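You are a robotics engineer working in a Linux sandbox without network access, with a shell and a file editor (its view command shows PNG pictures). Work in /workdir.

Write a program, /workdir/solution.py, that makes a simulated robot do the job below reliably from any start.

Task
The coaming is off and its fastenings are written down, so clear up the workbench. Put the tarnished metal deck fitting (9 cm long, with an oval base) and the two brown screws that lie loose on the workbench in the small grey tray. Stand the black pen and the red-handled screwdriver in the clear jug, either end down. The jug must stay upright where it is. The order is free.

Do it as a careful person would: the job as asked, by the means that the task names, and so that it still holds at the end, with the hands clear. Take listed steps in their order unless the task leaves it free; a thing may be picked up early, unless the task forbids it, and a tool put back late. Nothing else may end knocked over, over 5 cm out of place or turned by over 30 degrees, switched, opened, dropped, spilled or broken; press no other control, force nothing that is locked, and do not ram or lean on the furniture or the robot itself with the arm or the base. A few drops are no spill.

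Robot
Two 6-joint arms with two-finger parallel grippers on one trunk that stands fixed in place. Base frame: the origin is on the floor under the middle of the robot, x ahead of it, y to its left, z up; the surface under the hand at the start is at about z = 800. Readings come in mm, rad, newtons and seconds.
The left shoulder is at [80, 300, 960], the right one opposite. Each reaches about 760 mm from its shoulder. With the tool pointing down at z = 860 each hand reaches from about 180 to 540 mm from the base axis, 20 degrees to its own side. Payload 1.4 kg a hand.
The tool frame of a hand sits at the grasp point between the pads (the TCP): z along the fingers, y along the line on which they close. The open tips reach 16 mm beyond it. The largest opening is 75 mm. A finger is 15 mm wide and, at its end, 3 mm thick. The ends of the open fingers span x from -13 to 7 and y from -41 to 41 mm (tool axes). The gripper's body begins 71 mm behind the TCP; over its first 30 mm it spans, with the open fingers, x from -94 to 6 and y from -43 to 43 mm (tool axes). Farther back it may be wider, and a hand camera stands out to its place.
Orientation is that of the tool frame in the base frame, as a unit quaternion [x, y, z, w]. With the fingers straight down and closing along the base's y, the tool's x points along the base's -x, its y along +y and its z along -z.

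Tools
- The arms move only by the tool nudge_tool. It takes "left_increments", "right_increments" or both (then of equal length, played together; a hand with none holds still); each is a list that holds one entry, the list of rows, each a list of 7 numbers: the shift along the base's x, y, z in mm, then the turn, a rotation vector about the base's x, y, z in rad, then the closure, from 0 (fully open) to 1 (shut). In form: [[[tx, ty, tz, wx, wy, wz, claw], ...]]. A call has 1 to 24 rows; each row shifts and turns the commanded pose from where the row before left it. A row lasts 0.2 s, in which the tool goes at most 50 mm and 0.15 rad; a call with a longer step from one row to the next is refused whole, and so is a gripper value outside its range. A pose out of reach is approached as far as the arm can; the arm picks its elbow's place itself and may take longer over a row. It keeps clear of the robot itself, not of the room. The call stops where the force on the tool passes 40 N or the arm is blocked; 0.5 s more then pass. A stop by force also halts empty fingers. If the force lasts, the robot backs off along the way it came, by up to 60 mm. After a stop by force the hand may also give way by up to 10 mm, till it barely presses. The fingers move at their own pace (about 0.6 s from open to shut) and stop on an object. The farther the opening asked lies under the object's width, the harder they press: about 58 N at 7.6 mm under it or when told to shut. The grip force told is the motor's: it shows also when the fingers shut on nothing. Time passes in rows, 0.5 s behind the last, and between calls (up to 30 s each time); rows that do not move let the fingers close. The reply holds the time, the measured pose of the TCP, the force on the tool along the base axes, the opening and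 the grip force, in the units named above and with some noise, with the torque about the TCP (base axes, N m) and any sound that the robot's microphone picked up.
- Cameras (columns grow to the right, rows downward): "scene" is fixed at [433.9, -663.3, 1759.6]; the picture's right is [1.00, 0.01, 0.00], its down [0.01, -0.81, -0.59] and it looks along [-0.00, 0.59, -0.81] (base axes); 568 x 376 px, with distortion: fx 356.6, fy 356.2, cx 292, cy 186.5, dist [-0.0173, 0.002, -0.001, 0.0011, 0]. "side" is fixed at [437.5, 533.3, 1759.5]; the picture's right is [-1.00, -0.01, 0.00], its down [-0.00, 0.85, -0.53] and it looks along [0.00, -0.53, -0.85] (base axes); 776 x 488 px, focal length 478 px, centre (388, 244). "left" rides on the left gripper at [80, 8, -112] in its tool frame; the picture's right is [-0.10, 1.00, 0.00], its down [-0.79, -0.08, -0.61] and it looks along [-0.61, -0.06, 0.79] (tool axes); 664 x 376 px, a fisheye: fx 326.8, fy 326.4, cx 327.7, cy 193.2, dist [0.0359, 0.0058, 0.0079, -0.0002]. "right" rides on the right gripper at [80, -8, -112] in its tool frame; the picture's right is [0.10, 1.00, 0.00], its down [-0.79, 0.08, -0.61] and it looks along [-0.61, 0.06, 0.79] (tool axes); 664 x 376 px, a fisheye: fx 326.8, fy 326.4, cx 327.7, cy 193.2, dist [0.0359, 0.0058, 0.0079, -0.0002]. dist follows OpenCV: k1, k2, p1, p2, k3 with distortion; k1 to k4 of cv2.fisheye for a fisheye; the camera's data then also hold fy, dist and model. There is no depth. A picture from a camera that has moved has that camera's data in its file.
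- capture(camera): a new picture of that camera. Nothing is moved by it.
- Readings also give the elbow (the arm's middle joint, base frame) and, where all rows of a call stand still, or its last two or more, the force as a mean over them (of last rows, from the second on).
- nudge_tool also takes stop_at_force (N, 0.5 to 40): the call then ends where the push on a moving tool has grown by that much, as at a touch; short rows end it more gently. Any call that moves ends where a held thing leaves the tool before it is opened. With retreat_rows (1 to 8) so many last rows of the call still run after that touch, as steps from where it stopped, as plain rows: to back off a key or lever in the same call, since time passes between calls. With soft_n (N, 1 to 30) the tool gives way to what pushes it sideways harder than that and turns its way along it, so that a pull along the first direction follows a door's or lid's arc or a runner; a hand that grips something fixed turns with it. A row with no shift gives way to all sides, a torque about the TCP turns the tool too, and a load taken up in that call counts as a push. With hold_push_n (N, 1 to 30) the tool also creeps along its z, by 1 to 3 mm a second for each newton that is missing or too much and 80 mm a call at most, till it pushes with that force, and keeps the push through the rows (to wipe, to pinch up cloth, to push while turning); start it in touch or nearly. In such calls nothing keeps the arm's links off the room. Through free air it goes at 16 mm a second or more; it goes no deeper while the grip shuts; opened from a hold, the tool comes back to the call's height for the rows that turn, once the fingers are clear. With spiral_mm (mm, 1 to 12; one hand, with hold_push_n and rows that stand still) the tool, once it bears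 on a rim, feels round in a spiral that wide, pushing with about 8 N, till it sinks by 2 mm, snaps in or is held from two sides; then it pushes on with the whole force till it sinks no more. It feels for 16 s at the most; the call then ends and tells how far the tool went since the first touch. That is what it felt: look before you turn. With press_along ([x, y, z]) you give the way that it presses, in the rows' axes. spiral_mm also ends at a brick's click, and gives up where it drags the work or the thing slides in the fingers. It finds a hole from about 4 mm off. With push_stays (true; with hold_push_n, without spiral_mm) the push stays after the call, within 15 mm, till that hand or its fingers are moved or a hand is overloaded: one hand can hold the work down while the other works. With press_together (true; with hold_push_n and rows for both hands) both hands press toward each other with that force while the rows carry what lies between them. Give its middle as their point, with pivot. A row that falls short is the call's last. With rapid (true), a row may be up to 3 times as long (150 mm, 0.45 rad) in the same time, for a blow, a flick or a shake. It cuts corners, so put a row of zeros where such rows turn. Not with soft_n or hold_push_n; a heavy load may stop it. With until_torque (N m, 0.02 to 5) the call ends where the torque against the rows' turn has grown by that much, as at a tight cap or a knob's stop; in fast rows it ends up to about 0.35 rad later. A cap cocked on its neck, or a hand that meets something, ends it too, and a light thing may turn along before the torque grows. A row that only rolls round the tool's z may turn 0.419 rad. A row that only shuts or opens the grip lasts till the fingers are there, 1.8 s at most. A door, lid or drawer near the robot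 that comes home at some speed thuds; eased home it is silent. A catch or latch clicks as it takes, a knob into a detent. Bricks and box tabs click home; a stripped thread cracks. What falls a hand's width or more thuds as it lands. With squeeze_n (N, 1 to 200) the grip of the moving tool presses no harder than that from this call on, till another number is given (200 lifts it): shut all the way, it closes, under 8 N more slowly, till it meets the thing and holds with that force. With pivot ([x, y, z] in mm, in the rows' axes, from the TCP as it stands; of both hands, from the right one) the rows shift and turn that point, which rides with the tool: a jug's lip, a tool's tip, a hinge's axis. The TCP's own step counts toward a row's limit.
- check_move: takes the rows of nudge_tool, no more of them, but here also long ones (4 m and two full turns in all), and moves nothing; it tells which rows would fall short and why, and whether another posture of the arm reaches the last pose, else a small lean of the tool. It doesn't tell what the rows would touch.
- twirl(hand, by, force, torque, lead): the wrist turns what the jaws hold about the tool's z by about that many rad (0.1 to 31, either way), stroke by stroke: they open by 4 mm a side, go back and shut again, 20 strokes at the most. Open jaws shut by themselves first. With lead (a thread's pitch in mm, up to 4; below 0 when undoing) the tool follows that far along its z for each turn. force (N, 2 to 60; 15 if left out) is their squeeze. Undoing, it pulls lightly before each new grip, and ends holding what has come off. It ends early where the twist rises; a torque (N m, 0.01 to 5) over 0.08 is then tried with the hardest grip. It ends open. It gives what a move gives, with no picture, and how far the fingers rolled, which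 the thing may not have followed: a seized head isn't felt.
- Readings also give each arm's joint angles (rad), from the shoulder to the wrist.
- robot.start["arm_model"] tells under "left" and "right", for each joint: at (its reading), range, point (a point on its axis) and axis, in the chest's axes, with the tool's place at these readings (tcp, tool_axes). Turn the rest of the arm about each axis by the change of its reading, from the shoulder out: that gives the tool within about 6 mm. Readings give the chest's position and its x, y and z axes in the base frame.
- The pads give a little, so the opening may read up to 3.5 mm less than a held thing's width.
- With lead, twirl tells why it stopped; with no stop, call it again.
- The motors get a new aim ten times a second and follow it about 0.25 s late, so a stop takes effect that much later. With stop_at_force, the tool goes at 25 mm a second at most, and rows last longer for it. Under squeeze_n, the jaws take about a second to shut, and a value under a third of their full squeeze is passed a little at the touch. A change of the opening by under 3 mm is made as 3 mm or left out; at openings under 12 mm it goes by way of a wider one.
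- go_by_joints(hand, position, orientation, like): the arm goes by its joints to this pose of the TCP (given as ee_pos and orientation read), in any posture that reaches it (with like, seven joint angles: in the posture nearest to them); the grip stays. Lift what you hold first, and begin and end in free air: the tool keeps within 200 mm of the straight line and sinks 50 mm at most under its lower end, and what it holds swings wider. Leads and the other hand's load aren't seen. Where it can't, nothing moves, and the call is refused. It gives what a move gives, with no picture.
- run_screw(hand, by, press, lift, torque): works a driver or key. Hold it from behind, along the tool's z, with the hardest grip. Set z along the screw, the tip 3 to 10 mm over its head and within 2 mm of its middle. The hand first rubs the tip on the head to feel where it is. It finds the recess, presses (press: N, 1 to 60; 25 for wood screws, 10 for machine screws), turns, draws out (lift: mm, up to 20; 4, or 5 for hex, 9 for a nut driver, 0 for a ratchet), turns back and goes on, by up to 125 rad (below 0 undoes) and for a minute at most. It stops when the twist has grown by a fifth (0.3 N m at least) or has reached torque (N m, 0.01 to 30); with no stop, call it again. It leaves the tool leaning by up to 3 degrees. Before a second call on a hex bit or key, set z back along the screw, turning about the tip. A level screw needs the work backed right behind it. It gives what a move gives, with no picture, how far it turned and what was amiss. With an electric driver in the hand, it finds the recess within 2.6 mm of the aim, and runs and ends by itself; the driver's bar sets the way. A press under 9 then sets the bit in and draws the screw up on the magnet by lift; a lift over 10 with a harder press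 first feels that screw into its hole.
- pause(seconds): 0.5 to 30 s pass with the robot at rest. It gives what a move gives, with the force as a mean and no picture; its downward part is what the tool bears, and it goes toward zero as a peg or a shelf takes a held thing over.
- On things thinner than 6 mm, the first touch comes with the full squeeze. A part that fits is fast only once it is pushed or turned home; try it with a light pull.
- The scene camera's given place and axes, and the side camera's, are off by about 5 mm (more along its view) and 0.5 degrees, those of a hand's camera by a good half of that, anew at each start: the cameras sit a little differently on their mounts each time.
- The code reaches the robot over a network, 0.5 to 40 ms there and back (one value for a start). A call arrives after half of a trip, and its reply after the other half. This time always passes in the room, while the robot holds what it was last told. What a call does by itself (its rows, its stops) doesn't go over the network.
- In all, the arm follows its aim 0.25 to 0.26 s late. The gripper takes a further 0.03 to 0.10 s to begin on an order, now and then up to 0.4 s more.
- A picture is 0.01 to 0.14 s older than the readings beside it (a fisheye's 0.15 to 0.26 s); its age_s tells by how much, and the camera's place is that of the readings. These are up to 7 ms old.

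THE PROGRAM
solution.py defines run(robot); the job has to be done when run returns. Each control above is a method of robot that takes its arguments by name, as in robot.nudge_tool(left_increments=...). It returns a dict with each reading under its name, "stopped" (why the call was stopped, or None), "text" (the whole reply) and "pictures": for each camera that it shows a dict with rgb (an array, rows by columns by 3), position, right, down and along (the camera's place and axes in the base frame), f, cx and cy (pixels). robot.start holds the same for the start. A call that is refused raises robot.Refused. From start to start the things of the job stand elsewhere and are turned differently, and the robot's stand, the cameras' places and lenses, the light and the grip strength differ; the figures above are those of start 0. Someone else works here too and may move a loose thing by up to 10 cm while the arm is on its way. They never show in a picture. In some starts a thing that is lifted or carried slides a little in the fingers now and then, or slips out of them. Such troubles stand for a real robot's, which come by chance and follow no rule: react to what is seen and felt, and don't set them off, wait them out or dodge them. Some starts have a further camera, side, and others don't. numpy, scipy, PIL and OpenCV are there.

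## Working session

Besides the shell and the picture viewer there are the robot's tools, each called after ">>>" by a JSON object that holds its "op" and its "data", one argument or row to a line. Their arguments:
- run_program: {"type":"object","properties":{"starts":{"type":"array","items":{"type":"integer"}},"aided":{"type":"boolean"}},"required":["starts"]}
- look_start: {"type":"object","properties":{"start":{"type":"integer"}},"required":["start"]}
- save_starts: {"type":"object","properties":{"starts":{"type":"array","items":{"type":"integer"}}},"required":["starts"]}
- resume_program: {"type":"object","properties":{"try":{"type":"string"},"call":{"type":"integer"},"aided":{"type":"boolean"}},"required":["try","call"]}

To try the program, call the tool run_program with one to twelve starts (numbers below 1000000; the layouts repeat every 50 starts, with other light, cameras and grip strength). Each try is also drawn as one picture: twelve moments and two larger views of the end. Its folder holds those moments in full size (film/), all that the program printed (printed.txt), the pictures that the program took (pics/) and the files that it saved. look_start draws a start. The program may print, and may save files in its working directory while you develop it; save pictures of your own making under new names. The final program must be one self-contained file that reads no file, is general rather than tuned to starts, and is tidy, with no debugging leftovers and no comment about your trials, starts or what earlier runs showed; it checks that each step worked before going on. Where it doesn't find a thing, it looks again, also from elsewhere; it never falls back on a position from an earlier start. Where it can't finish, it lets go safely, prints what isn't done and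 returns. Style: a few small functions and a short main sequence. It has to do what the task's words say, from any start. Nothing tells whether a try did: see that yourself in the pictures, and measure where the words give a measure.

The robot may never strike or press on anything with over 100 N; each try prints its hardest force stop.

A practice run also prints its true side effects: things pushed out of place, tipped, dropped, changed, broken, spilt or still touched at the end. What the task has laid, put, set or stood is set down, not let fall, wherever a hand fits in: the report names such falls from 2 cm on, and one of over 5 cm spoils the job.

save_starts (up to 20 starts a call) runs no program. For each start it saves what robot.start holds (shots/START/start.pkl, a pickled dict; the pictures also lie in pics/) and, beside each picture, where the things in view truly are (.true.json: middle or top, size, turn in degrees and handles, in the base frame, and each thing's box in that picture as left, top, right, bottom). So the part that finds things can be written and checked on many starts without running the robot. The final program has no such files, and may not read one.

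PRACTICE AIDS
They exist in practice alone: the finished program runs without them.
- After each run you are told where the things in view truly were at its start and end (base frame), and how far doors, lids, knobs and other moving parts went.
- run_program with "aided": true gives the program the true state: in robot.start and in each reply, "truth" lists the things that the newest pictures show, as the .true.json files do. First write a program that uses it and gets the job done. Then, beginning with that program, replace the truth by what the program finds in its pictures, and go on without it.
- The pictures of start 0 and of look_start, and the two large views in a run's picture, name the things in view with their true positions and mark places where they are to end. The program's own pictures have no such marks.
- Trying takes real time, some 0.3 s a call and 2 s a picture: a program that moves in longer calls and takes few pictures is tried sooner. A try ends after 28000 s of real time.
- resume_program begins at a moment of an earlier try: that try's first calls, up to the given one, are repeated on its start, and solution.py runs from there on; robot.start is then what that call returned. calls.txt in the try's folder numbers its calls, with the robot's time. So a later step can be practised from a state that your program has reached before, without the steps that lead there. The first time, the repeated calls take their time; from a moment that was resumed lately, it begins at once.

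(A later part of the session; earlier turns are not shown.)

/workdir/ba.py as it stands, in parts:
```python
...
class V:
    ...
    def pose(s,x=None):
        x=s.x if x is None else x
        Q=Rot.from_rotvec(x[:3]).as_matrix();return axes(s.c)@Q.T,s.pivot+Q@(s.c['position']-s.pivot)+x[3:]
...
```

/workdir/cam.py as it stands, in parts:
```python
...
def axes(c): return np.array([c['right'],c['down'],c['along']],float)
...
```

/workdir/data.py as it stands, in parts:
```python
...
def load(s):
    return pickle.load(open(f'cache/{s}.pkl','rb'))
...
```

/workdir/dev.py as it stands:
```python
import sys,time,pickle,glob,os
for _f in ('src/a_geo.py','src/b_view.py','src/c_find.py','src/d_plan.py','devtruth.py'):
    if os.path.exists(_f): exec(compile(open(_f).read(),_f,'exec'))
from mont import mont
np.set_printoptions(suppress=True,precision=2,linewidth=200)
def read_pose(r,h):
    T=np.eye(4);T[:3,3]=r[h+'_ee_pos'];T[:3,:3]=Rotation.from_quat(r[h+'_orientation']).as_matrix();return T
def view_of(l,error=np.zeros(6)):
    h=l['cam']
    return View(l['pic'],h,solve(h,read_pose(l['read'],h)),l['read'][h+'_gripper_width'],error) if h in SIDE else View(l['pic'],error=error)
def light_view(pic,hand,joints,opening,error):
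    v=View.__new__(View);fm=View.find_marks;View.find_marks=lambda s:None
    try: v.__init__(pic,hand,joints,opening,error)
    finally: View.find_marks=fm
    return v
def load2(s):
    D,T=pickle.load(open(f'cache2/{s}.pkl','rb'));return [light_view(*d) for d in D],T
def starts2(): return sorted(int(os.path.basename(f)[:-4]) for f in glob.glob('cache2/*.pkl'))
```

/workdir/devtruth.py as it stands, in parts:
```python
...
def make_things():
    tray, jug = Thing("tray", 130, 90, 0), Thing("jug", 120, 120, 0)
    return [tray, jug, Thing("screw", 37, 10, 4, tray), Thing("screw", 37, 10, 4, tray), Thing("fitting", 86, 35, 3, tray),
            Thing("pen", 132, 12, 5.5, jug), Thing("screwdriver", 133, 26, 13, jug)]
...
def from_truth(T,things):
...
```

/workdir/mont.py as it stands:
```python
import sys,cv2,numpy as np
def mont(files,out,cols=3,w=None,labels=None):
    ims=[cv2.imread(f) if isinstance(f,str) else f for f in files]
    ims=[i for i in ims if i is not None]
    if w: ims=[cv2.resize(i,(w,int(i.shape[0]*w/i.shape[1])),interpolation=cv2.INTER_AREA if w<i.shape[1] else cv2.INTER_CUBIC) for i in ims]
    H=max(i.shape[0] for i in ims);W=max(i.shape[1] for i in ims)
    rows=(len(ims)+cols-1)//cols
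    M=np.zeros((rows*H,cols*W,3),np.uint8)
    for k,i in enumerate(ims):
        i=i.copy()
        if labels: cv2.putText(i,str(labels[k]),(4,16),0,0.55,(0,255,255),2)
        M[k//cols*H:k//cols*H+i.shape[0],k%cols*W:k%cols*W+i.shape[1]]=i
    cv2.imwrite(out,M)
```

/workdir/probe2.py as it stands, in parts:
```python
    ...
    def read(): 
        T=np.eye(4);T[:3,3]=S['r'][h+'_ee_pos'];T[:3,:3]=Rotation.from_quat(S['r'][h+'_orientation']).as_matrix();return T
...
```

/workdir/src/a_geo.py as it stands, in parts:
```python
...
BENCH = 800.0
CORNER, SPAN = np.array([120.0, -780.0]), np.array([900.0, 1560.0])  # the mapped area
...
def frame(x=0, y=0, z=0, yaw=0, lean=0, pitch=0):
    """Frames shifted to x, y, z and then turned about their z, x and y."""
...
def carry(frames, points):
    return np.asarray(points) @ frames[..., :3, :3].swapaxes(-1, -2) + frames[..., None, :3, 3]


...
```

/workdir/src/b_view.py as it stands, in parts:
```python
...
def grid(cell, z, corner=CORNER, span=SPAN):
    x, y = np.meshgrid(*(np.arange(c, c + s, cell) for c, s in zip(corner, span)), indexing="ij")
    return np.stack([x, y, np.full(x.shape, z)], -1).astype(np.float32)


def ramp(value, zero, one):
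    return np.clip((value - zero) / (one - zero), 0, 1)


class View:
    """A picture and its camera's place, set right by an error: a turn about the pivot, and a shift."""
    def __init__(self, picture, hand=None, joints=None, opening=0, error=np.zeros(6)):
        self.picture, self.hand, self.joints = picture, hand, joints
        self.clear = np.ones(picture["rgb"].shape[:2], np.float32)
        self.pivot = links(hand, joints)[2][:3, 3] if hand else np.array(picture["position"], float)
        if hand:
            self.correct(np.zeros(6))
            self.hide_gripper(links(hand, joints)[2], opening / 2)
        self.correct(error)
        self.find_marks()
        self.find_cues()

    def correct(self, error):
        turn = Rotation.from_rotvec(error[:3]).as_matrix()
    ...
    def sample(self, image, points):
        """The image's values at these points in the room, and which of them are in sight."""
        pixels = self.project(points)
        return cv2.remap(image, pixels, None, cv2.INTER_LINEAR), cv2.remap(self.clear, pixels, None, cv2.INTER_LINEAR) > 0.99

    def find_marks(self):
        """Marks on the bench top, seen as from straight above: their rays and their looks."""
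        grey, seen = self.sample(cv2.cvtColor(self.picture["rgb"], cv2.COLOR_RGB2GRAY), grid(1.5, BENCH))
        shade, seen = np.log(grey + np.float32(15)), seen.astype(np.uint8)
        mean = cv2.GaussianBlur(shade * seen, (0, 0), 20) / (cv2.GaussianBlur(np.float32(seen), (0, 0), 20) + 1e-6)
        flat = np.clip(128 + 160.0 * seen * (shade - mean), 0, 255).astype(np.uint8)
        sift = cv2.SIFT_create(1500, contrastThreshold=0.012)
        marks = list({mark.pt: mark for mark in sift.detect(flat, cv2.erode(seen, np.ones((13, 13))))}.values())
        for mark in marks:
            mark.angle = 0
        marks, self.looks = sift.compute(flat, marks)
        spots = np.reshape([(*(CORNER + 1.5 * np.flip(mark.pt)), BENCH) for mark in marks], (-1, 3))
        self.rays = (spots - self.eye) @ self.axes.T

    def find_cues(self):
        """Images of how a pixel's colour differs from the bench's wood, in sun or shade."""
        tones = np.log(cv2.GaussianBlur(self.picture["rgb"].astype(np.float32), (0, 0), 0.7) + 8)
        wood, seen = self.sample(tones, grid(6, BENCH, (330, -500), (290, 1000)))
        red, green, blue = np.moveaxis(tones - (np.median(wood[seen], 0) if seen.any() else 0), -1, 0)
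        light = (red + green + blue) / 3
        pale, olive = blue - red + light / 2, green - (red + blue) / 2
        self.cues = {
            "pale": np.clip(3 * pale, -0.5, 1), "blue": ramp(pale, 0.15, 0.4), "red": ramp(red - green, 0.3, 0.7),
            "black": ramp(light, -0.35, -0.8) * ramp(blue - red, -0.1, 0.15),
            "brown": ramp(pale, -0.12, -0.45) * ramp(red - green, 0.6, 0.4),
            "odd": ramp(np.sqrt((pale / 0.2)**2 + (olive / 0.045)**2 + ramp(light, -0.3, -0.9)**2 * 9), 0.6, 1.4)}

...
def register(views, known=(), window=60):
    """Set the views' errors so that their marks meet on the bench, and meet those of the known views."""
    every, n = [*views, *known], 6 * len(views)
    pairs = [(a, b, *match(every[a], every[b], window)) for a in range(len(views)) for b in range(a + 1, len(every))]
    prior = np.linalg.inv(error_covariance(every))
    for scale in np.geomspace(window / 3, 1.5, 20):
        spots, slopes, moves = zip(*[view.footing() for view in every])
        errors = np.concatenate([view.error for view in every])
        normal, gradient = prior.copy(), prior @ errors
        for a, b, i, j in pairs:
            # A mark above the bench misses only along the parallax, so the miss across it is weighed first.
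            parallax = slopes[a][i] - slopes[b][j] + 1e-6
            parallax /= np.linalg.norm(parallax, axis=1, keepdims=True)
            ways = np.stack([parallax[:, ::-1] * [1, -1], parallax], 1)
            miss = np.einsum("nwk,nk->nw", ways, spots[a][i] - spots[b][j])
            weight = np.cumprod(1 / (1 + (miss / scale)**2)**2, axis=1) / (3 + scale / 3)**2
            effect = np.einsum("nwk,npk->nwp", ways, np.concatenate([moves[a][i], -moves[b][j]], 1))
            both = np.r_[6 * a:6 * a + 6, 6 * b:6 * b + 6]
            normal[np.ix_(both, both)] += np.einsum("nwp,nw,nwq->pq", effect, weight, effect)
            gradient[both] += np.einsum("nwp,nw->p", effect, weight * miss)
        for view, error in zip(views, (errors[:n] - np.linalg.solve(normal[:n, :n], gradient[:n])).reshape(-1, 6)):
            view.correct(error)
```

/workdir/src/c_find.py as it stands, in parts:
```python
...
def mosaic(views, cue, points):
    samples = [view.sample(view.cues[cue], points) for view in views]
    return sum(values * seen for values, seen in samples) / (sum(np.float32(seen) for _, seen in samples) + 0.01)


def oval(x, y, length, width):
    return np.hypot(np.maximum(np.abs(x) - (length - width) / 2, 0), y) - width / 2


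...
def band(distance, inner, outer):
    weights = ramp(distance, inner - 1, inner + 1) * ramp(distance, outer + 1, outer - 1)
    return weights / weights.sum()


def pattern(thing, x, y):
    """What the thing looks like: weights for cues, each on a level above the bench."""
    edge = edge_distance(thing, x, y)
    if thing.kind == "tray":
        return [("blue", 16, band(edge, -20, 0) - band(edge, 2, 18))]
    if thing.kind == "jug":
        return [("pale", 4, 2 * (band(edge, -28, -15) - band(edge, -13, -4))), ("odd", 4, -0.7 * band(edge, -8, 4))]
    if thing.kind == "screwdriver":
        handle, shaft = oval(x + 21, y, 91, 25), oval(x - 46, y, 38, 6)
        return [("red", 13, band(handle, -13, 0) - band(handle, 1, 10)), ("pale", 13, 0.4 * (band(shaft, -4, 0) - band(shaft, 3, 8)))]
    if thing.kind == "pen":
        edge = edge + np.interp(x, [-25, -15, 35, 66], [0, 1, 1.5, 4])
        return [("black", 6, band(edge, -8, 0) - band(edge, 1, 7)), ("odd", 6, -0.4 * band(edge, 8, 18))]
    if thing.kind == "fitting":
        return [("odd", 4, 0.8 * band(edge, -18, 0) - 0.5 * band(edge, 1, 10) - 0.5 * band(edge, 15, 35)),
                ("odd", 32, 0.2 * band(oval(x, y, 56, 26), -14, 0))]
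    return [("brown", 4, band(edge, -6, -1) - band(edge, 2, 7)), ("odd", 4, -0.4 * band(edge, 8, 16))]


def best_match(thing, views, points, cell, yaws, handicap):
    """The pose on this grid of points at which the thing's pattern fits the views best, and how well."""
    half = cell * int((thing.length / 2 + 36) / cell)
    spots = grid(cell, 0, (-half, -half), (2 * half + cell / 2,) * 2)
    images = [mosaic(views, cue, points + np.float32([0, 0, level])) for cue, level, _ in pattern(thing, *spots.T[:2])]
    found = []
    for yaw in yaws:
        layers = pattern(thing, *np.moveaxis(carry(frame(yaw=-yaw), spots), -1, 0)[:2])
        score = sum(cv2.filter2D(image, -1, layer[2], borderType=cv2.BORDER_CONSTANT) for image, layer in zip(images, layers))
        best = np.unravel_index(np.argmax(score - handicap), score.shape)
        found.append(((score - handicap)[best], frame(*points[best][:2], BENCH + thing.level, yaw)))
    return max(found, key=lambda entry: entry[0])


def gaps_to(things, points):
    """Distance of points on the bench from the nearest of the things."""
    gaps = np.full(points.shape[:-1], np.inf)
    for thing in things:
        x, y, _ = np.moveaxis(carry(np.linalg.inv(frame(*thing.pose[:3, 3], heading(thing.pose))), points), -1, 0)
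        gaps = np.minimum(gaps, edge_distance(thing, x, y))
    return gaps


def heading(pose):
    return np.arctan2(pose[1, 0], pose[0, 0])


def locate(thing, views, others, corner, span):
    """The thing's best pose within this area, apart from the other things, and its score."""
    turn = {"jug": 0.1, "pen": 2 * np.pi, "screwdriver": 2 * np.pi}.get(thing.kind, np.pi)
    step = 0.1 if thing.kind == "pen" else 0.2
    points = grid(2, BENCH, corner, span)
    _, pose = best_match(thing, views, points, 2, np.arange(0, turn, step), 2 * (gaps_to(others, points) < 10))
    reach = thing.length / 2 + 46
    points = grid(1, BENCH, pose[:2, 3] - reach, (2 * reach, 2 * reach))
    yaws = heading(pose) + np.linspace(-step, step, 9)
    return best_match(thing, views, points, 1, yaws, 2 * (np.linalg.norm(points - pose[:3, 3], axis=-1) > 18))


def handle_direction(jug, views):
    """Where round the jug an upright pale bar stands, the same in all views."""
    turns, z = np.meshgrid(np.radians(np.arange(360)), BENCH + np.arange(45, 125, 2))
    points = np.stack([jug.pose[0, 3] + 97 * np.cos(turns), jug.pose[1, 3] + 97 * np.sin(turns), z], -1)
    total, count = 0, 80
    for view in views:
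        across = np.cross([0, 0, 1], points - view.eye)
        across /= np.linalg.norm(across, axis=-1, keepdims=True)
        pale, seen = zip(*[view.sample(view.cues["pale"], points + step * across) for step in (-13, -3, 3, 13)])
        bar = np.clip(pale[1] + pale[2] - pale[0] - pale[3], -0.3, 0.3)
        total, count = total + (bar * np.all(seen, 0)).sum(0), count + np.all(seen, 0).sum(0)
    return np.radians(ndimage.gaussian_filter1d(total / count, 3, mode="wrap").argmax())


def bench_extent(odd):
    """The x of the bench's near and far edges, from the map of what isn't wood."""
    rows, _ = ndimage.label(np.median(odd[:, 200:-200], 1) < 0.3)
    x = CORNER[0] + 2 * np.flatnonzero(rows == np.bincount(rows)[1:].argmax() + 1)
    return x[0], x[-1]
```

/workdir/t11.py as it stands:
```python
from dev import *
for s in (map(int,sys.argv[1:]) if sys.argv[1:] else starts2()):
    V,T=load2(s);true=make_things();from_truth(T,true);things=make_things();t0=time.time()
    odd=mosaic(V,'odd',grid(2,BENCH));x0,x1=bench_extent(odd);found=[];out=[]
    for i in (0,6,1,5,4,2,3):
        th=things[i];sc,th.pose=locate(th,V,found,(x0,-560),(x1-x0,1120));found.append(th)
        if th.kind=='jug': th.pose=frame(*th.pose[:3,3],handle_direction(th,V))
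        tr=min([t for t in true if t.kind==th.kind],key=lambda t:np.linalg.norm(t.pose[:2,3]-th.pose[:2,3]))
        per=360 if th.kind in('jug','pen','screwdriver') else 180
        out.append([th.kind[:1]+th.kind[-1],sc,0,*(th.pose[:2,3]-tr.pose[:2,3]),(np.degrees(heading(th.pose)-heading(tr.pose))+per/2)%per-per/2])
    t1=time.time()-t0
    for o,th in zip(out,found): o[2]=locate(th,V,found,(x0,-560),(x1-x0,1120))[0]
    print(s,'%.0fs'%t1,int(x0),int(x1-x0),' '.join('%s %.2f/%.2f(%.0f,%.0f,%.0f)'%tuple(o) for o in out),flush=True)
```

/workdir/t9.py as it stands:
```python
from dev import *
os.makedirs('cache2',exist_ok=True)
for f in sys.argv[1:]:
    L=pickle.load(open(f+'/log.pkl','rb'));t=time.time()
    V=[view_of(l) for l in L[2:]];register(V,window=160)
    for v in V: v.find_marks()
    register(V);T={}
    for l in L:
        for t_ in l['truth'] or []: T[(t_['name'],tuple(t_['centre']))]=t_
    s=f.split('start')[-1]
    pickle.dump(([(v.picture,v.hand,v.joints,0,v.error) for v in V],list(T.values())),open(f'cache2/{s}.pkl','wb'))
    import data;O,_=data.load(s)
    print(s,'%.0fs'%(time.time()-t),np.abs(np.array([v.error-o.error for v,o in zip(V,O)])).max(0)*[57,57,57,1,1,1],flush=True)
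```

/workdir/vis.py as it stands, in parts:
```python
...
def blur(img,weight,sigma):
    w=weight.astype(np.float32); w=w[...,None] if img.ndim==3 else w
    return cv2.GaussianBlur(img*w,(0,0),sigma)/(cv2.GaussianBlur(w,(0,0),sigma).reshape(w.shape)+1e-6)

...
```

View /workdir/v/a.png

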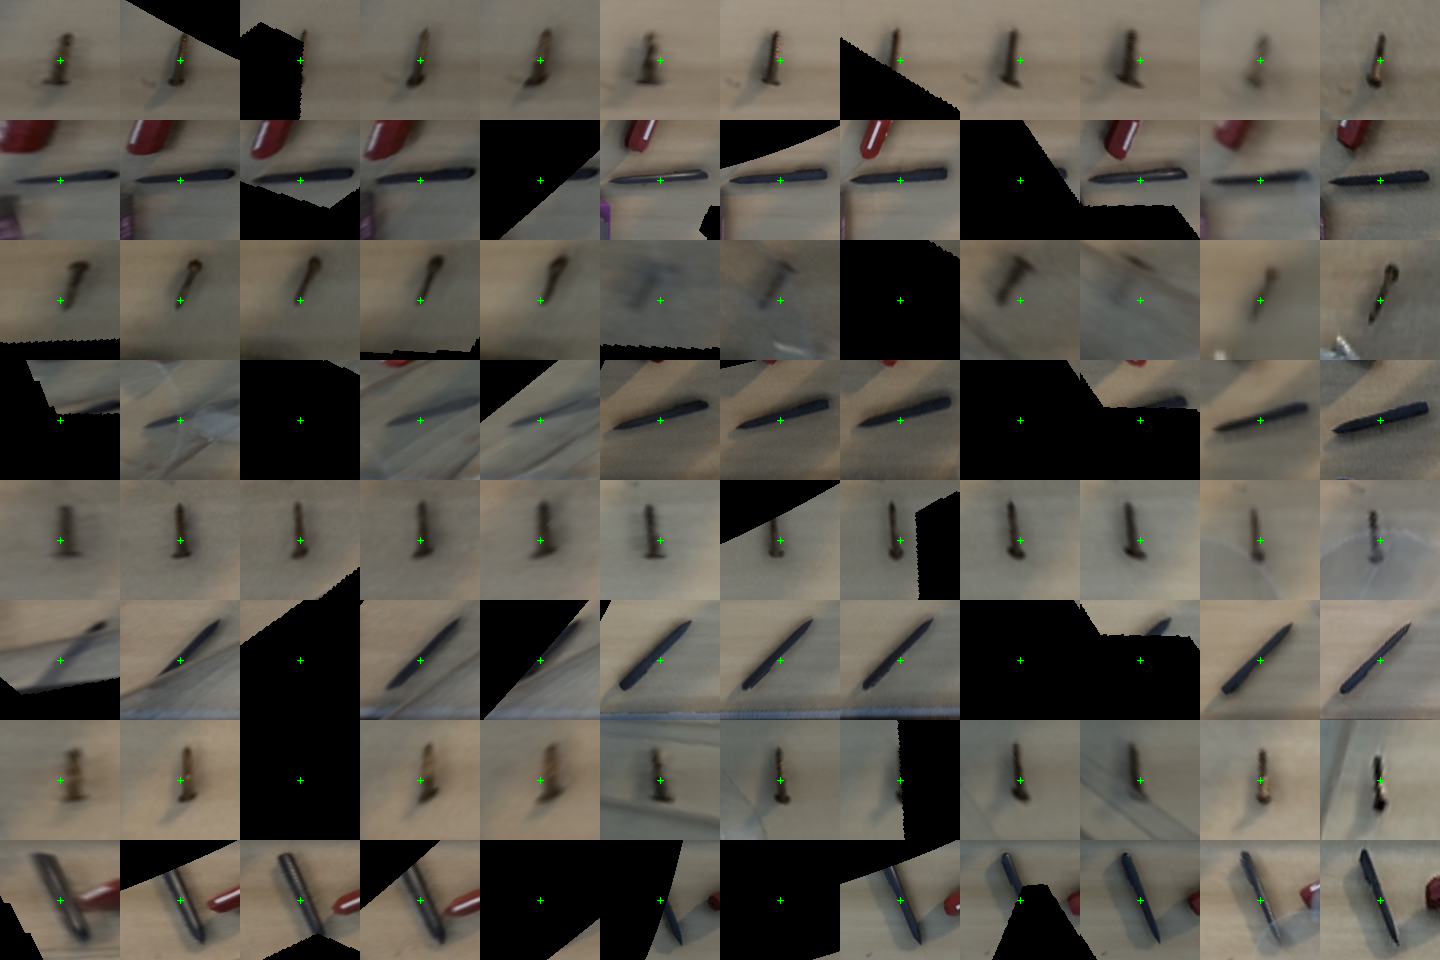

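```bash
cd /workdir; python3 - <<'E'
s=open('src/b_view.py').read()
s=s.replace('''        self.find_marks()
        self.find_cues()
''','''        self.find_cues()
        self.find_marks()
''')
s=s.replace('''        self.rays = (spots - self.eye) @ self.axes.T
''','''        self.rays = (spots - self.eye) @ self.axes.T
        odd = cv2.blur(self.sample(self.cues["odd"], grid(3, BENCH))[0], (7, 7))
        self.level = ramp(odd[tuple(((spots[:, :2] - CORNER) / 3).astype(int).T)], 0.1, 0.02)
''')
s=s.replace('''/ (3 + scale / 3)**2
''','''/ (SIG + scale / 3)**2
            weight[:, 1] *= np.maximum(every[a].level[i] * every[b].level[j], min(scale / 20, 1)**2 * 0 + FLOOR(scale))
''')
open('src/b_view.py','w').write(s)
s=open('src/c_find.py').read()
a=s.index('def best_match');b=s.index('def gaps_to')
s=s[:a]+'''def best_match(thing, views, others, corner, span, cell, yaws):
    """The pose within this area, apart from the others, where the thing's pattern fits best, and its score."""
    border = int((thing.length / 2 + 36) / cell)
    spots = grid(cell, 0, [-border * cell] * 2, [(2 * border + 0.5) * cell] * 2)
    points = grid(cell, BENCH, np.subtract(corner, border * cell), np.add(span, 2 * border * cell))
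    images = [mosaic(views, cue, points + np.float32([0, 0, level])) for cue, level, _ in pattern(thing, *spots.T[:2])]
    points = points[border:-border, border:-border]
    taken, found = gaps_to(others, points) < 10, []
    for yaw in yaws:
        layers = pattern(thing, *np.moveaxis(carry(frame(yaw=-yaw), spots), -1, 0)[:2])
        score = sum(cv2.matchTemplate(image, np.float32(layer[2]), cv2.TM_CCORR) for image, layer in zip(images, layers))
        score[taken] = -1
        best = np.unravel_index(score.argmax(), score.shape)
        found.append((score[best], frame(*points[best][:2], BENCH + thing.level, yaw)))
    return max(found, key=lambda entry: entry[0])


'''+s[b:]
a=s.index('    points = grid(2, BENCH, corner, span)');b=s.index('def handle_direction')
s=s[:a]+'''    _, pose = best_match(thing, views, others, corner, span, 2, np.arange(0, turn, step))
    return best_match(thing, views, others, pose[:2, 3] - 10, (20, 20), 1, heading(pose) + np.linspace(-step, step, 9))


'''+s[b:]
s=s.replace("ndimage.label(np.median(odd[:, 200:-200], 1) < 0.3)","ndimage.label(ndimage.median_filter(np.median(odd[:, 200:-200], 1), 21) < 0.3)")
open('src/c_find.py','w').write(s)
E
cat > t13.py <<'E'
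import dev
from dev import *
import copy
for s in map(int,sys.argv[1:]):
    D,T=pickle.load(open(f'cache2/{s}.pkl','rb'));V0=[View(*d) for d in D];true=make_things();from_truth(T,true);out=[]
    for name,sig,fl in (('old',3,lambda s:1),('wood',3,lambda s:0),('wood1.5',1.5,lambda s:0)):
        dev.SIG=sig;dev.FLOOR=fl;V=[copy.copy(v) for v in V0];register(V)
        R=[locate(t,V,[],t.pose[:2,3]-20,(40,40)) for t in (true[2],true[3],true[5])]
        d=np.mean([r[1][:2,3]-t.pose[:2,3] for r,t in zip(R,(true[2],true[3],true[5]))],0)
        out.append('%s %.2f %.2f %.2f d(%.0f,%.0f) z %.1f %.1f'%(name,*[r[0] for r in R],*d,np.mean([v.error[5] for v in V[:5]]),np.mean([v.error[5] for v in V[5:10]])))
    print(s,' | '.join(out),flush=True)
E
export OMP_NUM_THREADS=1 OPENBLAS_NUM_THREADS=1; python3 t13.py 50 52 53 54 56 58 > o1.txt 2>&1 & python3 t13.py 61 62 63 64 66 69 >o2.txt 2>&1; wait; cat o1.txt o2.txt
```

```text
50 old 0.56 0.37 0.30 d(-5,0) z -0.5 -1.2 | wood 0.73 0.53 0.66 d(0,1) z -0.9 -1.8 | wood1.5 0.73 0.54 0.67 d(0,1) z -1.4 -2.2
52 old 0.37 0.71 0.41 d(-3,-0) z 2.1 4.9 | wood 0.63 0.73 0.45 d(1,0) z 1.6 2.5 | wood1.5 0.63 0.73 0.44 d(1,0) z 1.4 2.1
53 old 0.60 0.63 0.25 d(-5,0) z -1.1 1.7 | wood 0.69 0.67 0.35 d(-1,1) z -1.3 0.1 | wood1.5 0.70 0.67 0.35 d(-1,1) z -1.5 -0.3
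54 old 0.58 0.40 0.22 d(-5,-1) z 0.2 2.5 | wood 0.59 0.43 0.24 d(-3,-1) z -0.4 2.1 | wood1.5 0.59 0.44 0.25 d(-4,-1) z -1.0 2.4
56 old 0.57 0.59 0.58 d(-1,1) z 1.1 -1.5 | wood 0.62 0.63 0.63 d(-1,1) z 0.7 -1.2 | wood1.5 0.62 0.63 0.63 d(-1,2) z 0.3 -1.2
58 old 0.54 0.61 0.37 d(-10,-6) z 2.7 0.6 | wood 0.64 0.63 0.47 d(-4,-6) z 2.2 -2.1 | wood1.5 0.64 0.63 0.47 d(-4,-6) z 1.9 -2.5
61 old 0.56 0.60 0.61 d(-4,-2) z -1.8 0.5 | wood 0.64 0.67 0.68 d(2,-1) z -0.1 -0.5 | wood1.5 0.63 0.66 0.69 d(3,-1) z 0.1 -1.4
62 old 0.42 0.42 0.34 d(-6,-4) z -1.9 -2.8 | wood 0.62 0.58 0.60 d(-1,-4) z -0.3 -3.2 | wood1.5 0.61 0.59 0.61 d(-1,-4) z -1.1 -3.3
63 old 0.46 0.58 0.24 d(-6,-2) z -0.8 -1.6 | wood 0.69 0.65 0.36 d(-1,1) z 2.0 -1.0 | wood1.5 0.69 0.66 0.35 d(-2,0) z 2.6 -1.9
64 old 0.41 0.44 0.32 d(-5,-1) z -6.6 -1.2 | wood 0.69 0.68 0.63 d(-2,1) z -3.7 -0.9 | wood1.5 0.68 0.65 0.63 d(-1,1) z -4.7 -1.2
66 old 0.58 0.62 0.30 d(-2,-2) z -1.4 4.3 | wood 0.70 0.72 0.45 d(2,0) z -0.5 3.6 | wood1.5 0.70 0.72 0.47 d(2,-1) z -0.6 3.5
69 old 0.29 0.42 0.29 d(-7,3) z -3.0 3.9 | wood 0.42 0.60 0.45 d(-0,2) z -0.9 3.5 | wood1.5 0.43 0.60 0.46 d(1,2) z -1.2 3.4
```

```bash
cd /workdir; python3 - <<'E'
s=open('src/b_view.py').read()
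s=s.replace('''/ (SIG + scale / 3)**2
            weight[:, 1] *= np.maximum(every[a].level[i] * every[b].level[j], min(scale / 20, 1)**2 * 0 + FLOOR(scale))
''','''/ (2.5 + scale / 3)**2
            weight[:, 1] *= np.maximum(every[a].flat[i] * every[b].flat[j], ramp(scale, 4, 12))
''').replace("self.level = ramp","self.flat = ramp")
open('src/b_view.py','w').write(s)
s=open('t9.py').read()
s=s[:s.index('    import data')]+"    print(s,'%.0fs'%(time.time()-t),flush=True)\n"
open('t9.py','w').write(s)
E
export OMP_NUM_THREADS=1 OPENBLAS_NUM_THREADS=1; (python3 t9.py runs/007_start5* >/dev/null;python3 t11.py 50 52 53 54 56 58) > o1.txt 2>&1 & (python3 t9.py runs/007_start6* >/dev/null; python3 t11.py 61 62 63 64 66 69) >o2.txt 2>&1; wait; cat o1.txt o2.txt
```

```text
50 5s 278 432 ty 0.58/0.20(5,14,-3) sr 0.82/0.41(-2,0,0) jg 0.50/0.27(1,4,0) pn 0.67/0.29(-1,-1,0) fg 0.48/0.47(-1,-5,-1) sw 0.72/0.22(2,2,2) sw 0.51/0.22(1,3,1)
52 5s 232 416 ty 0.46/0.13(-2,6,-7) sr 0.88/0.29(1,0,-0) jg 0.55/0.22(-5,1,-1) pn 0.47/0.21(2,1,2) fg 0.43/0.43(-7,3,-2) sw 0.74/0.13(-1,-3,0) sw 0.64/0.13(2,2,-2)
53 5s 280 426 ty 0.50/0.13(5,5,-3) sr 0.86/0.29(0,0,-0) jg 0.57/0.24(6,-1,0) pn 0.35/0.05(-1,1,1) fg 0.46/0.46(-4,-5,-1) sw 0.70/0.19(-2,1,-2) sw 0.66/0.19(2,2,-2)
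54 4s 324 426 ty 0.50/0.12(-6,4,-5) sr 0.90/0.39(-3,2,1) jg 0.61/0.24(2,-1,0) pn 0.25/0.07(0,0,178) fg 0.46/0.44(-7,-5,3) sw 0.58/0.16(-3,-4,0) sw 0.42/0.16(-7,0,-1)
56 4s 328 422 ty 0.48/0.13(-1,4,-4) sr 0.85/0.33(-1,-2,-1) jg 0.49/0.26(7,-1,134) pn 0.63/0.28(1,0,-0) fg 0.44/0.44(-105,-526,-34) sw 0.61/0.31(-4,-1,1) sw 0.63/0.31(2,5,-1)
58 4s 276 430 ty 0.58/0.17(1,4,1) sr 0.78/0.32(-3,-3,2) jg 0.53/0.22(-1,-0,32) pn 0.47/0.22(-5,-6,-0) fg 0.47/0.41(-139,-523,-36) sw 0.64/0.12(-3,-6,-1) sw 0.64/0.12(-6,-6,2)
61 4s 280 426 ty 0.48/0.14(10,8,-1) sr 0.96/0.39(3,0,1) jg 0.58/0.22(3,3,71) pn 0.68/0.31(1,0,1) fg 0.44/0.43(-122,-531,-73) sw 0.66/0.35(1,-2,0) sw 0.63/0.35(5,-1,1)
62 5s 228 426 ty 0.51/0.13(-1,9,3) sr 0.95/0.34(0,-2,1) jg 0.45/0.20(-0,3,-78) pn 0.59/0.30(4,-7,-180) fg 0.48/0.44(-9,-6,12) sw 0.61/0.10(0,-2,-1) sw 0.58/0.10(-7,-2,-1)
63 5s 184 424 ty 0.51/0.18(3,15,-1) sr 0.90/0.34(-3,3,2) jg 0.62/0.23(5,1,-1) pn 0.36/0.14(0,-1,0) fg 0.45/0.43(-90,-470,-46) sw 0.68/0.24(0,-2,-3) sw 0.63/0.24(-3,5,-3)
64 5s 226 428 ty 0.52/0.16(-1,13,-5) sr 0.85/0.35(-3,2,0) jg 0.50/0.20(4,1,4) pn 0.64/0.27(-2,0,1) fg 0.53/0.46(-4,-2,3) sw 0.71/0.15(-2,1,-1) sw 0.70/0.15(-4,1,-1)
66 4s 280 428 ty 0.56/0.17(6,9,-2) sr 1.04/0.38(2,1,0) jg 0.48/0.23(6,1,-1) pn 0.47/0.20(0,1,-0) fg 0.57/0.49(0,0,-1) sw 0.71/0.17(3,-1,-0) sw 0.70/0.17(2,-3,2)
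69 5s 232 420 ty 0.44/0.12(-1,11,-2) sr 0.83/0.37(1,4,1) jg 0.65/0.19(3,8,1) pn 0.45/0.18(1,3,0) fg 0.43/0.40(-71,-463,-71) sw 0.64/0.19(1,1,-1) sw 0.43/0.19(-5,4,2)
```

```bash
cd /workdir; cat > t14.py <<'E'
from dev import *
ims=[];acc=0
for s in (50,56,58,61,62,63,64,69):
    V,T=load2(s);true=make_things();from_truth(T,true);jug=true[1]
    _,P=locate(jug,V,[],jug.pose[:2,3]-20,(40,40));P=frame(*P[:3,3],heading(jug.pose))
    r,z=np.meshgrid(np.arange(-80,140,1.),np.arange(170,-10,-1.));pts=carry(P,np.stack([r,0*r,z],-1))
    # most side-on views
    def side(v):
        d=P[:3,3]-v.eye;seen=v.sample(v.clear,pts[30:140,150:190])[1].mean();return -seen*abs(d@P[:3,1])/np.linalg.norm(d)**1.5
    for v in sorted(V,key=side)[:3]:
        im,seen=v.sample(v.picture['rgb'],pts);ims.append(np.clip(im[...,::-1]*1.5*seen[...,None],0,255).astype(np.uint8))
mont(ims,'v/a.png',6,w=260)
E
python3 t14.py
```

```text
(no output)
```

View /workdir/v/a.png

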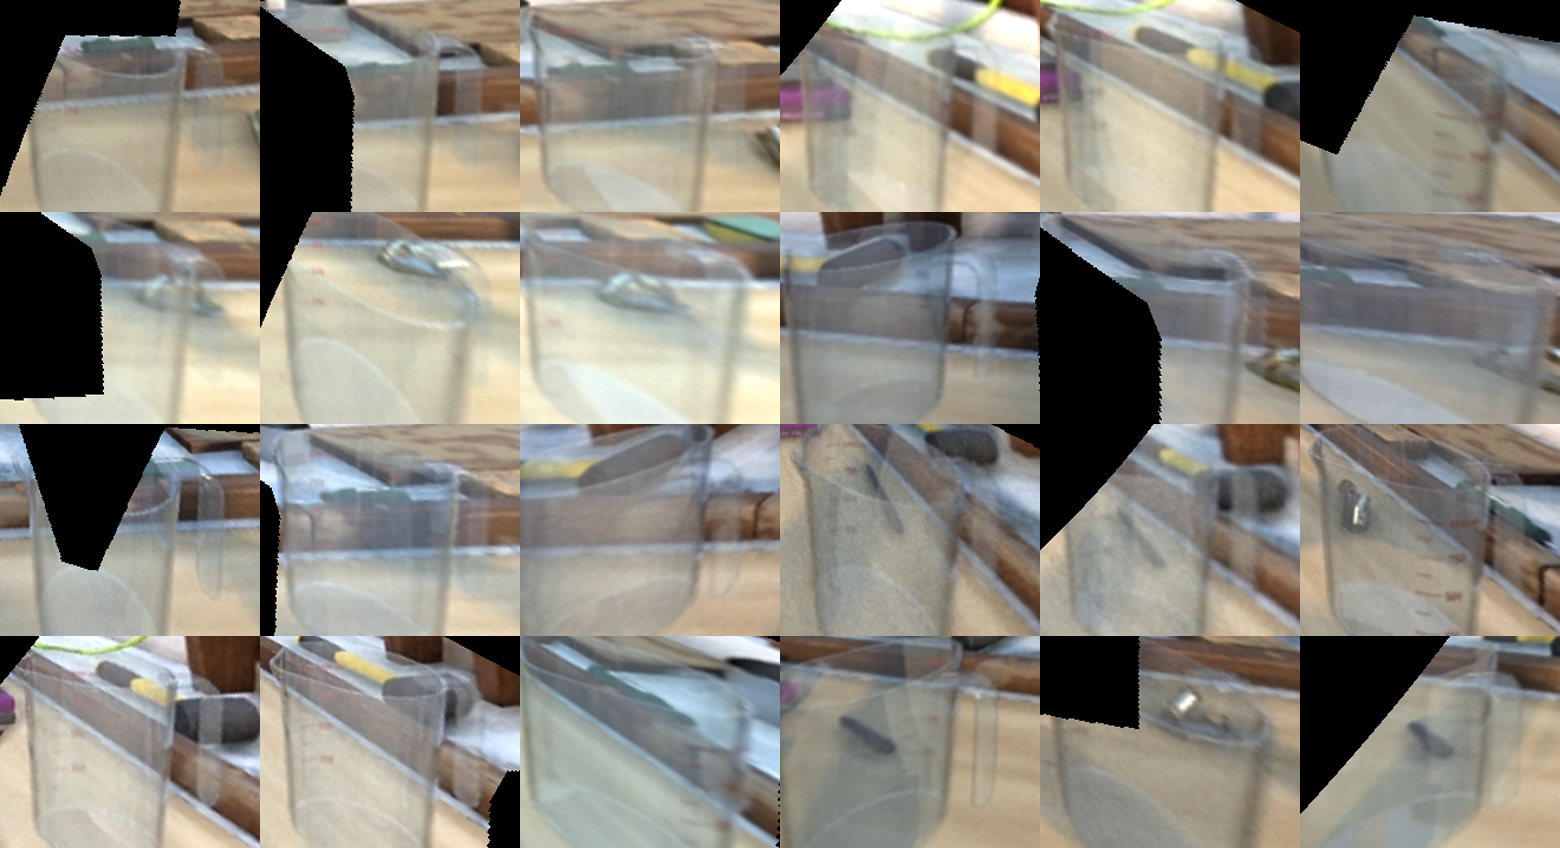

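```bash
cd /workdir; python3 - <<'E'
s=open('src/b_view.py').read()
s=s.replace('''"pale": np.clip(3 * pale, -0.5, 1), "blue": ramp(pale, 0.15, 0.4), "red": ramp(red - green, 0.3, 0.7),''','''"pale": np.clip(3 * pale, -0.5, 1), "blue": ramp(np.maximum(pale, blue - red - 0.15), 0.1, 0.3), "red": ramp(red - green, 0.3, 0.7),
            "olive": np.clip(olive / 0.06, -1, 1), "raw": pale, "br": blue - red,''')
open('src/b_view.py','w').write(s)
E
cat > t15.py <<'E'
from dev import *
S=[]
for s in starts2():
    V,T=load2(s);true=make_things();from_truth(T,true);jug=true[1]
    _,P=locate(jug,V,[],jug.pose[:2,3]-20,(40,40));S.append((V,P,heading(jug.pose)))
for cue,R,o,cl,k in product(('raw','br'),(94,),(13,17),(0.05,0.12,0.3),(0,0.25,0.5)):
    out=[]
    for V,P,a in S:
        turns, z = np.meshgrid(np.radians(np.arange(0,360,2)), BENCH + np.arange(35, 125, 3))
        points = np.stack([P[0, 3] + R * np.cos(turns), P[1, 3] + R * np.sin(turns), z], -1);total,count=0,60
        for view in V:
            across = np.cross([0, 0, 1], points - view.eye);across /= np.linalg.norm(across, axis=-1, keepdims=True)
            p, seen = zip(*[view.sample(view.cues[cue], points + step * across) for step in (-o, -3, 3, o)])
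            bar=np.clip((p[1]+p[2]-p[0]-p[3])/2-k*np.abs(p[0]-p[3]),-cl*(1-2*k),cl)
            total, count = total + (bar * np.all(seen, 0)).sum(0), count + np.all(seen, 0).sum(0)
        sc=ndimage.gaussian_filter1d(total/count,1.5,mode='wrap');d=np.abs((np.arange(0,360,2)-np.degrees(a)+180)%360-180)
        out.append((sc[d<10].max()-sc[d>25].max())/sc.std())
    print(cue,R,o,cl,k,np.round(out,1),(np.array(out)<0).sum(),np.mean(out).round(2))
E
python3 t15.py | sort -k1,1 | awk '{print}' | cut -c1-110
```

```text
br 94 13 0.05 0 [1.9 3.6 1.  2.2 1.9 2.8 2.8 2.1 2.3 2.  1.9 2.5] 0 2.23
br 94 13 0.05 0.25 [2.7 4.4 1.6 2.9 1.6 2.9 3.  2.9 3.4 3.2 2.8 3.5] 0 2.9
br 94 13 0.05 0.5 [2.8 4.9 2.9 5.1 2.4 3.4 4.8 3.4 3.5 4.4 3.3 3.9] 0 3.73
br 94 13 0.12 0 [2.  3.4 1.4 2.2 2.4 2.2 3.2 2.  3.2 2.7 2.9 2.3] 0 2.48
br 94 13 0.12 0.25 [2.5 3.8 1.  2.  1.5 2.  2.6 2.3 3.6 3.2 2.9 2.6] 0 2.5
br 94 13 0.12 0.5 [2.2 4.2 2.3 5.2 3.3 2.6 4.2 3.  3.2 4.3 3.5 2.6] 0 3.39
br 94 13 0.3 0 [2.1 2.8 1.5 2.  3.1 1.9 2.9 2.3 3.5 2.3 2.9 1.6] 0 2.41
br 94 13 0.3 0.25 [2.  2.9 0.5 1.4 1.3 1.1 2.  1.4 1.8 2.7 1.9 2. ] 0 1.75
br 94 13 0.3 0.5 [1.5 3.2 1.8 4.9 3.3 2.5 3.8 2.2 2.6 3.8 3.2 1.8] 0 2.88
br 94 17 0.05 0 [1.5 3.2 0.2 1.5 1.2 2.7 2.3 1.4 1.7 1.3 0.8 1.7] 0 1.62
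br 94 17 0.05 0.25 [1.7 3.5 1.  2.6 1.2 2.1 2.8 1.8 2.1 2.  1.3 2.4] 0 2.05
br 94 17 0.05 0.5 [1.8 3.4 2.7 4.6 1.  1.9 3.8 2.1 2.9 3.5 2.  3.7] 0 2.8
br 94 17 0.12 0 [1.8 2.8 1.2 1.7 1.6 2.  2.8 1.2 2.5 2.  1.9 1.6] 0 1.92
br 94 17 0.12 0.25 [1.6 3.1 0.8 2.  1.1 1.  2.6 0.9 2.7 1.9 1.9 2.1] 0 1.81
br 94 17 0.12 0.5 [1.  3.4 2.4 4.8 2.  0.6 3.4 1.9 2.6 3.2 2.2 2.5] 0 2.49
br 94 17 0.3 0 [1.8 2.4 1.  1.7 2.4 1.6 2.6 1.5 2.9 1.5 1.7 1. ] 0 1.85
br 94 17 0.3 0.25 [ 1.7  2.3 -0.   1.3  1.1  1.   2.1  0.3  1.9  1.5  1.2  1.6] 1 1.34
br 94 17 0.3 0.5 [0.  2.2 1.2 4.3 3.  0.5 3.2 1.1 1.7 2.3 1.7 1.4] 0 1.9
raw 94 13 0.05 0 [ 1.8  2.9  0.5  1.2  1.8 -0.1  1.1  1.   1.3  2.7  2.1  1.8] 1 1.52
raw 94 13 0.05 0.25 [2.3 3.  1.2 2.  2.4 1.3 1.  1.2 2.7 2.2 2.5 3. ] 0 2.07
raw 94 13 0.05 0.5 [2.8 3.  1.2 3.5 3.  1.  2.4 2.6 3.2 2.5 1.3 3.3] 0 2.48
raw 94 13 0.12 0 [2.2 2.1 0.8 1.2 2.4 0.2 1.9 0.8 2.3 2.8 2.7 1.9] 0 1.78
raw 94 13 0.12 0.25 [2.4 2.8 0.4 1.2 2.2 1.3 1.4 0.6 2.9 2.6 2.3 2.7] 0 1.9
raw 94 13 0.12 0.5 [ 2.8  1.8 -0.1  2.8  3.3  0.8  3.1  2.2  2.7  2.3  0.7  1.9] 1 2.03
raw 94 13 0.3 0 [2.5 1.5 0.8 1.4 2.7 0.  2.2 1.3 3.3 2.2 2.4 1.5] 0 1.82
raw 94 13 0.3 0.25 [ 2.   2.1 -0.4  0.6  2.3  0.   1.4  0.2  1.7  2.2  1.2  2.2] 1 1.31
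raw 94 13 0.3 0.5 [ 3.1  0.2 -1.1  2.6  3.4  0.3  4.   2.3  2.6  1.8 -0.2  0.6] 2 1.64
raw 94 17 0.05 0 [ 1.6  2.5 -0.1  0.9  0.9 -0.2  1.3  0.7  0.8  2.2  0.7  1.1] 2 1.03
raw 94 17 0.05 0.25 [ 1.6  2.6  0.2  1.4  1.  -0.2  1.4  0.2  1.6  1.9  0.5  1.9] 1 1.18
raw 94 17 0.05 0.5 [ 2.4  2.4  1.1  1.8  2.7 -1.3  2.4  1.3  1.6  1.8 -0.4  2.7] 2 1.52
raw 94 17 0.12 0 [ 2.   1.5 -0.1  1.   1.8 -0.3  1.9  0.7  1.5  2.2  1.2  1.2] 2 1.22
raw 94 17 0.12 0.25 [ 2.2  1.9 -0.5  0.9  1.4  0.4  1.7 -0.4  2.1  1.9  0.5  2. ] 2 1.17
raw 94 17 0.12 0.5 [ 2.7  1.   0.2  0.7  3.1 -0.9  2.9  0.8  2.8  1.7 -0.3  1.3] 2 1.31
raw 94 17 0.3 0 [ 2.2  0.5 -0.3  1.2  2.4 -0.5  1.9  0.9  2.3  1.6  0.9  1.4] 2 1.21
raw 94 17 0.3 0.25 [ 2.1  1.4 -1.4  0.4  1.8  0.1  2.  -0.3  1.5  1.4 -0.5  1.8] 3 0.85
raw 94 17 0.3 0.5 [ 2.6 -0.3 -0.9  0.   3.1 -1.1  3.6  0.7  1.9  1.1 -1.2  0.3] 4 0.82
```

```bash
cd /workdir; python3 - <<'E'
s=open('src/b_view.py').read()
s=s.replace('''"raw": pale, "br": blue - red,''','''"cold": blue - red,''')
open('src/b_view.py','w').write(s)
s=open('src/c_find.py').read()
a=s.index('def handle_direction');b=s.index('def bench_extent')
s=s[:a]+'''def handle_direction(jug, views):
    """Where round the jug the views show an upright bar of colder colour than what lies behind it."""
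    turns, z = np.meshgrid(np.radians(np.arange(360)), np.arange(35, 125, 3))
    points = jug.pose[:3, 3] + np.stack([94 * np.cos(turns), 94 * np.sin(turns), z], -1)
    total, count = 0, 60
    for view in views:
        across = np.cross([0, 0, 1], points - view.eye)
        across /= np.linalg.norm(across, axis=-1, keepdims=True)
        cold, seen = zip(*[view.sample(view.cues["cold"], points + step * across) for step in (-13, -3, 3, 13)])
        bar = ramp((cold[1] + cold[2]) / 2 - np.maximum(cold[0], cold[3]), 0, 0.05)
        total, count = total + (bar * np.all(seen, 0)).sum(0), count + np.all(seen, 0).sum(0)
    return np.radians(ndimage.gaussian_filter1d(total / count, 3, mode="wrap").argmax())


'''+s[b:]
s=s.replace('''[("blue", 16, band(edge, -20, 0) - band(edge, 2, 18))]''','''[("blue", level, 0.8 * (band(edge, -10, 0) - band(edge, 0, 10))) for level in (2, 31)]''')
s=s.replace('''                ("odd", 32, 0.2 * band(oval(x, y, 56, 26), -14, 0))]''','''                ("odd", 32, 0.2 * band(oval(x, y, 56, 26), -14, 0)), ("olive", 4, 0.5 * band(edge, -18, 0))]''')
open('src/c_find.py','w').write(s)
E
export OMP_NUM_THREADS=1 OPENBLAS_NUM_THREADS=1; (python3 t11.py 50 52 53 54 56 58) > o1.txt 2>&1 & (python3 t11.py 61 62 63 64 66 69) >o2.txt 2>&1; wait; cat o1.txt o2.txt | awk '{print $1,$5,$6,$9,$10,$13,$14}'
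cat > t16.py <<'E'
from dev import *
ims=[]
for s in (50,63,64):
    V,T=load2(s);true=make_things();from_truth(T,true);th=true[0]
    P=grid(1.6,BENCH+16,th.pose[:2,3]-128,(256,256))
    for f in (lambda v:v.picture['rgb'][...,::-1].copy(),lambda v:cv2.cvtColor((255*v.cues['blue']).astype(np.uint8),cv2.COLOR_GRAY2BGR)):
      for v in [V[i] for i in (0,1,2,3,4,6,9,10,11)]:
        im,seen=v.sample(f(v),P);im=np.ascontiguousarray((im*seen[...,None]));cv2.drawMarker(im,(80,80),(0,255,0),0,7);ims.append(im)
mont(ims,'v/a.png',9)
E
python3 t16.py
```

```text
50 ty 0.66/0.23(1,2,-0) jg 0.50/0.27(1,4,0) fg 0.62/0.31(-2,-6,-1)
52 ty 0.71/0.20(-1,-1,1) jg 0.55/0.22(-5,1,0) fg 0.51/0.15(-7,3,-5)
53 ty 0.67/0.20(1,-2,-0) jg 0.57/0.24(6,-1,0) fg 0.65/0.33(-6,-4,-4)
54 ty 0.68/0.18(-2,0,1) jg 0.61/0.24(2,-1,1) fg 0.61/0.29(-7,-5,3)
56 ty 0.68/0.19(1,2,2) jg 0.49/0.26(7,-1,2) fg 0.56/0.24(-1,1,-3)
58 ty 0.72/0.24(-2,-4,1) jg 0.53/0.22(-1,-0,-1) fg 0.31/0.21(-1,-7,-2)
61 ty 0.65/0.17(4,-2,-1) jg 0.58/0.22(3,3,2) fg 0.51/0.27(-2,-2,-16)
62 ty 0.66/0.16(-3,-2,0) jg 0.45/0.20(-0,3,-1) fg 0.61/0.26(-2,-6,-8)
63 ty 0.68/0.23(1,0,-1) jg 0.62/0.23(5,1,0) fg 0.50/0.24(-3,-2,0)
64 ty 0.68/0.21(-4,2,1) jg 0.50/0.20(4,1,0) fg 0.69/0.29(-4,-3,3)
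66 ty 0.74/0.22(1,1,1) jg 0.48/0.23(6,1,-2) fg 0.76/0.34(0,-1,-1)
69 ty 0.65/0.16(0,2,-2) jg 0.65/0.19(3,8,0) fg 0.44/0.23(-4,5,0)
```

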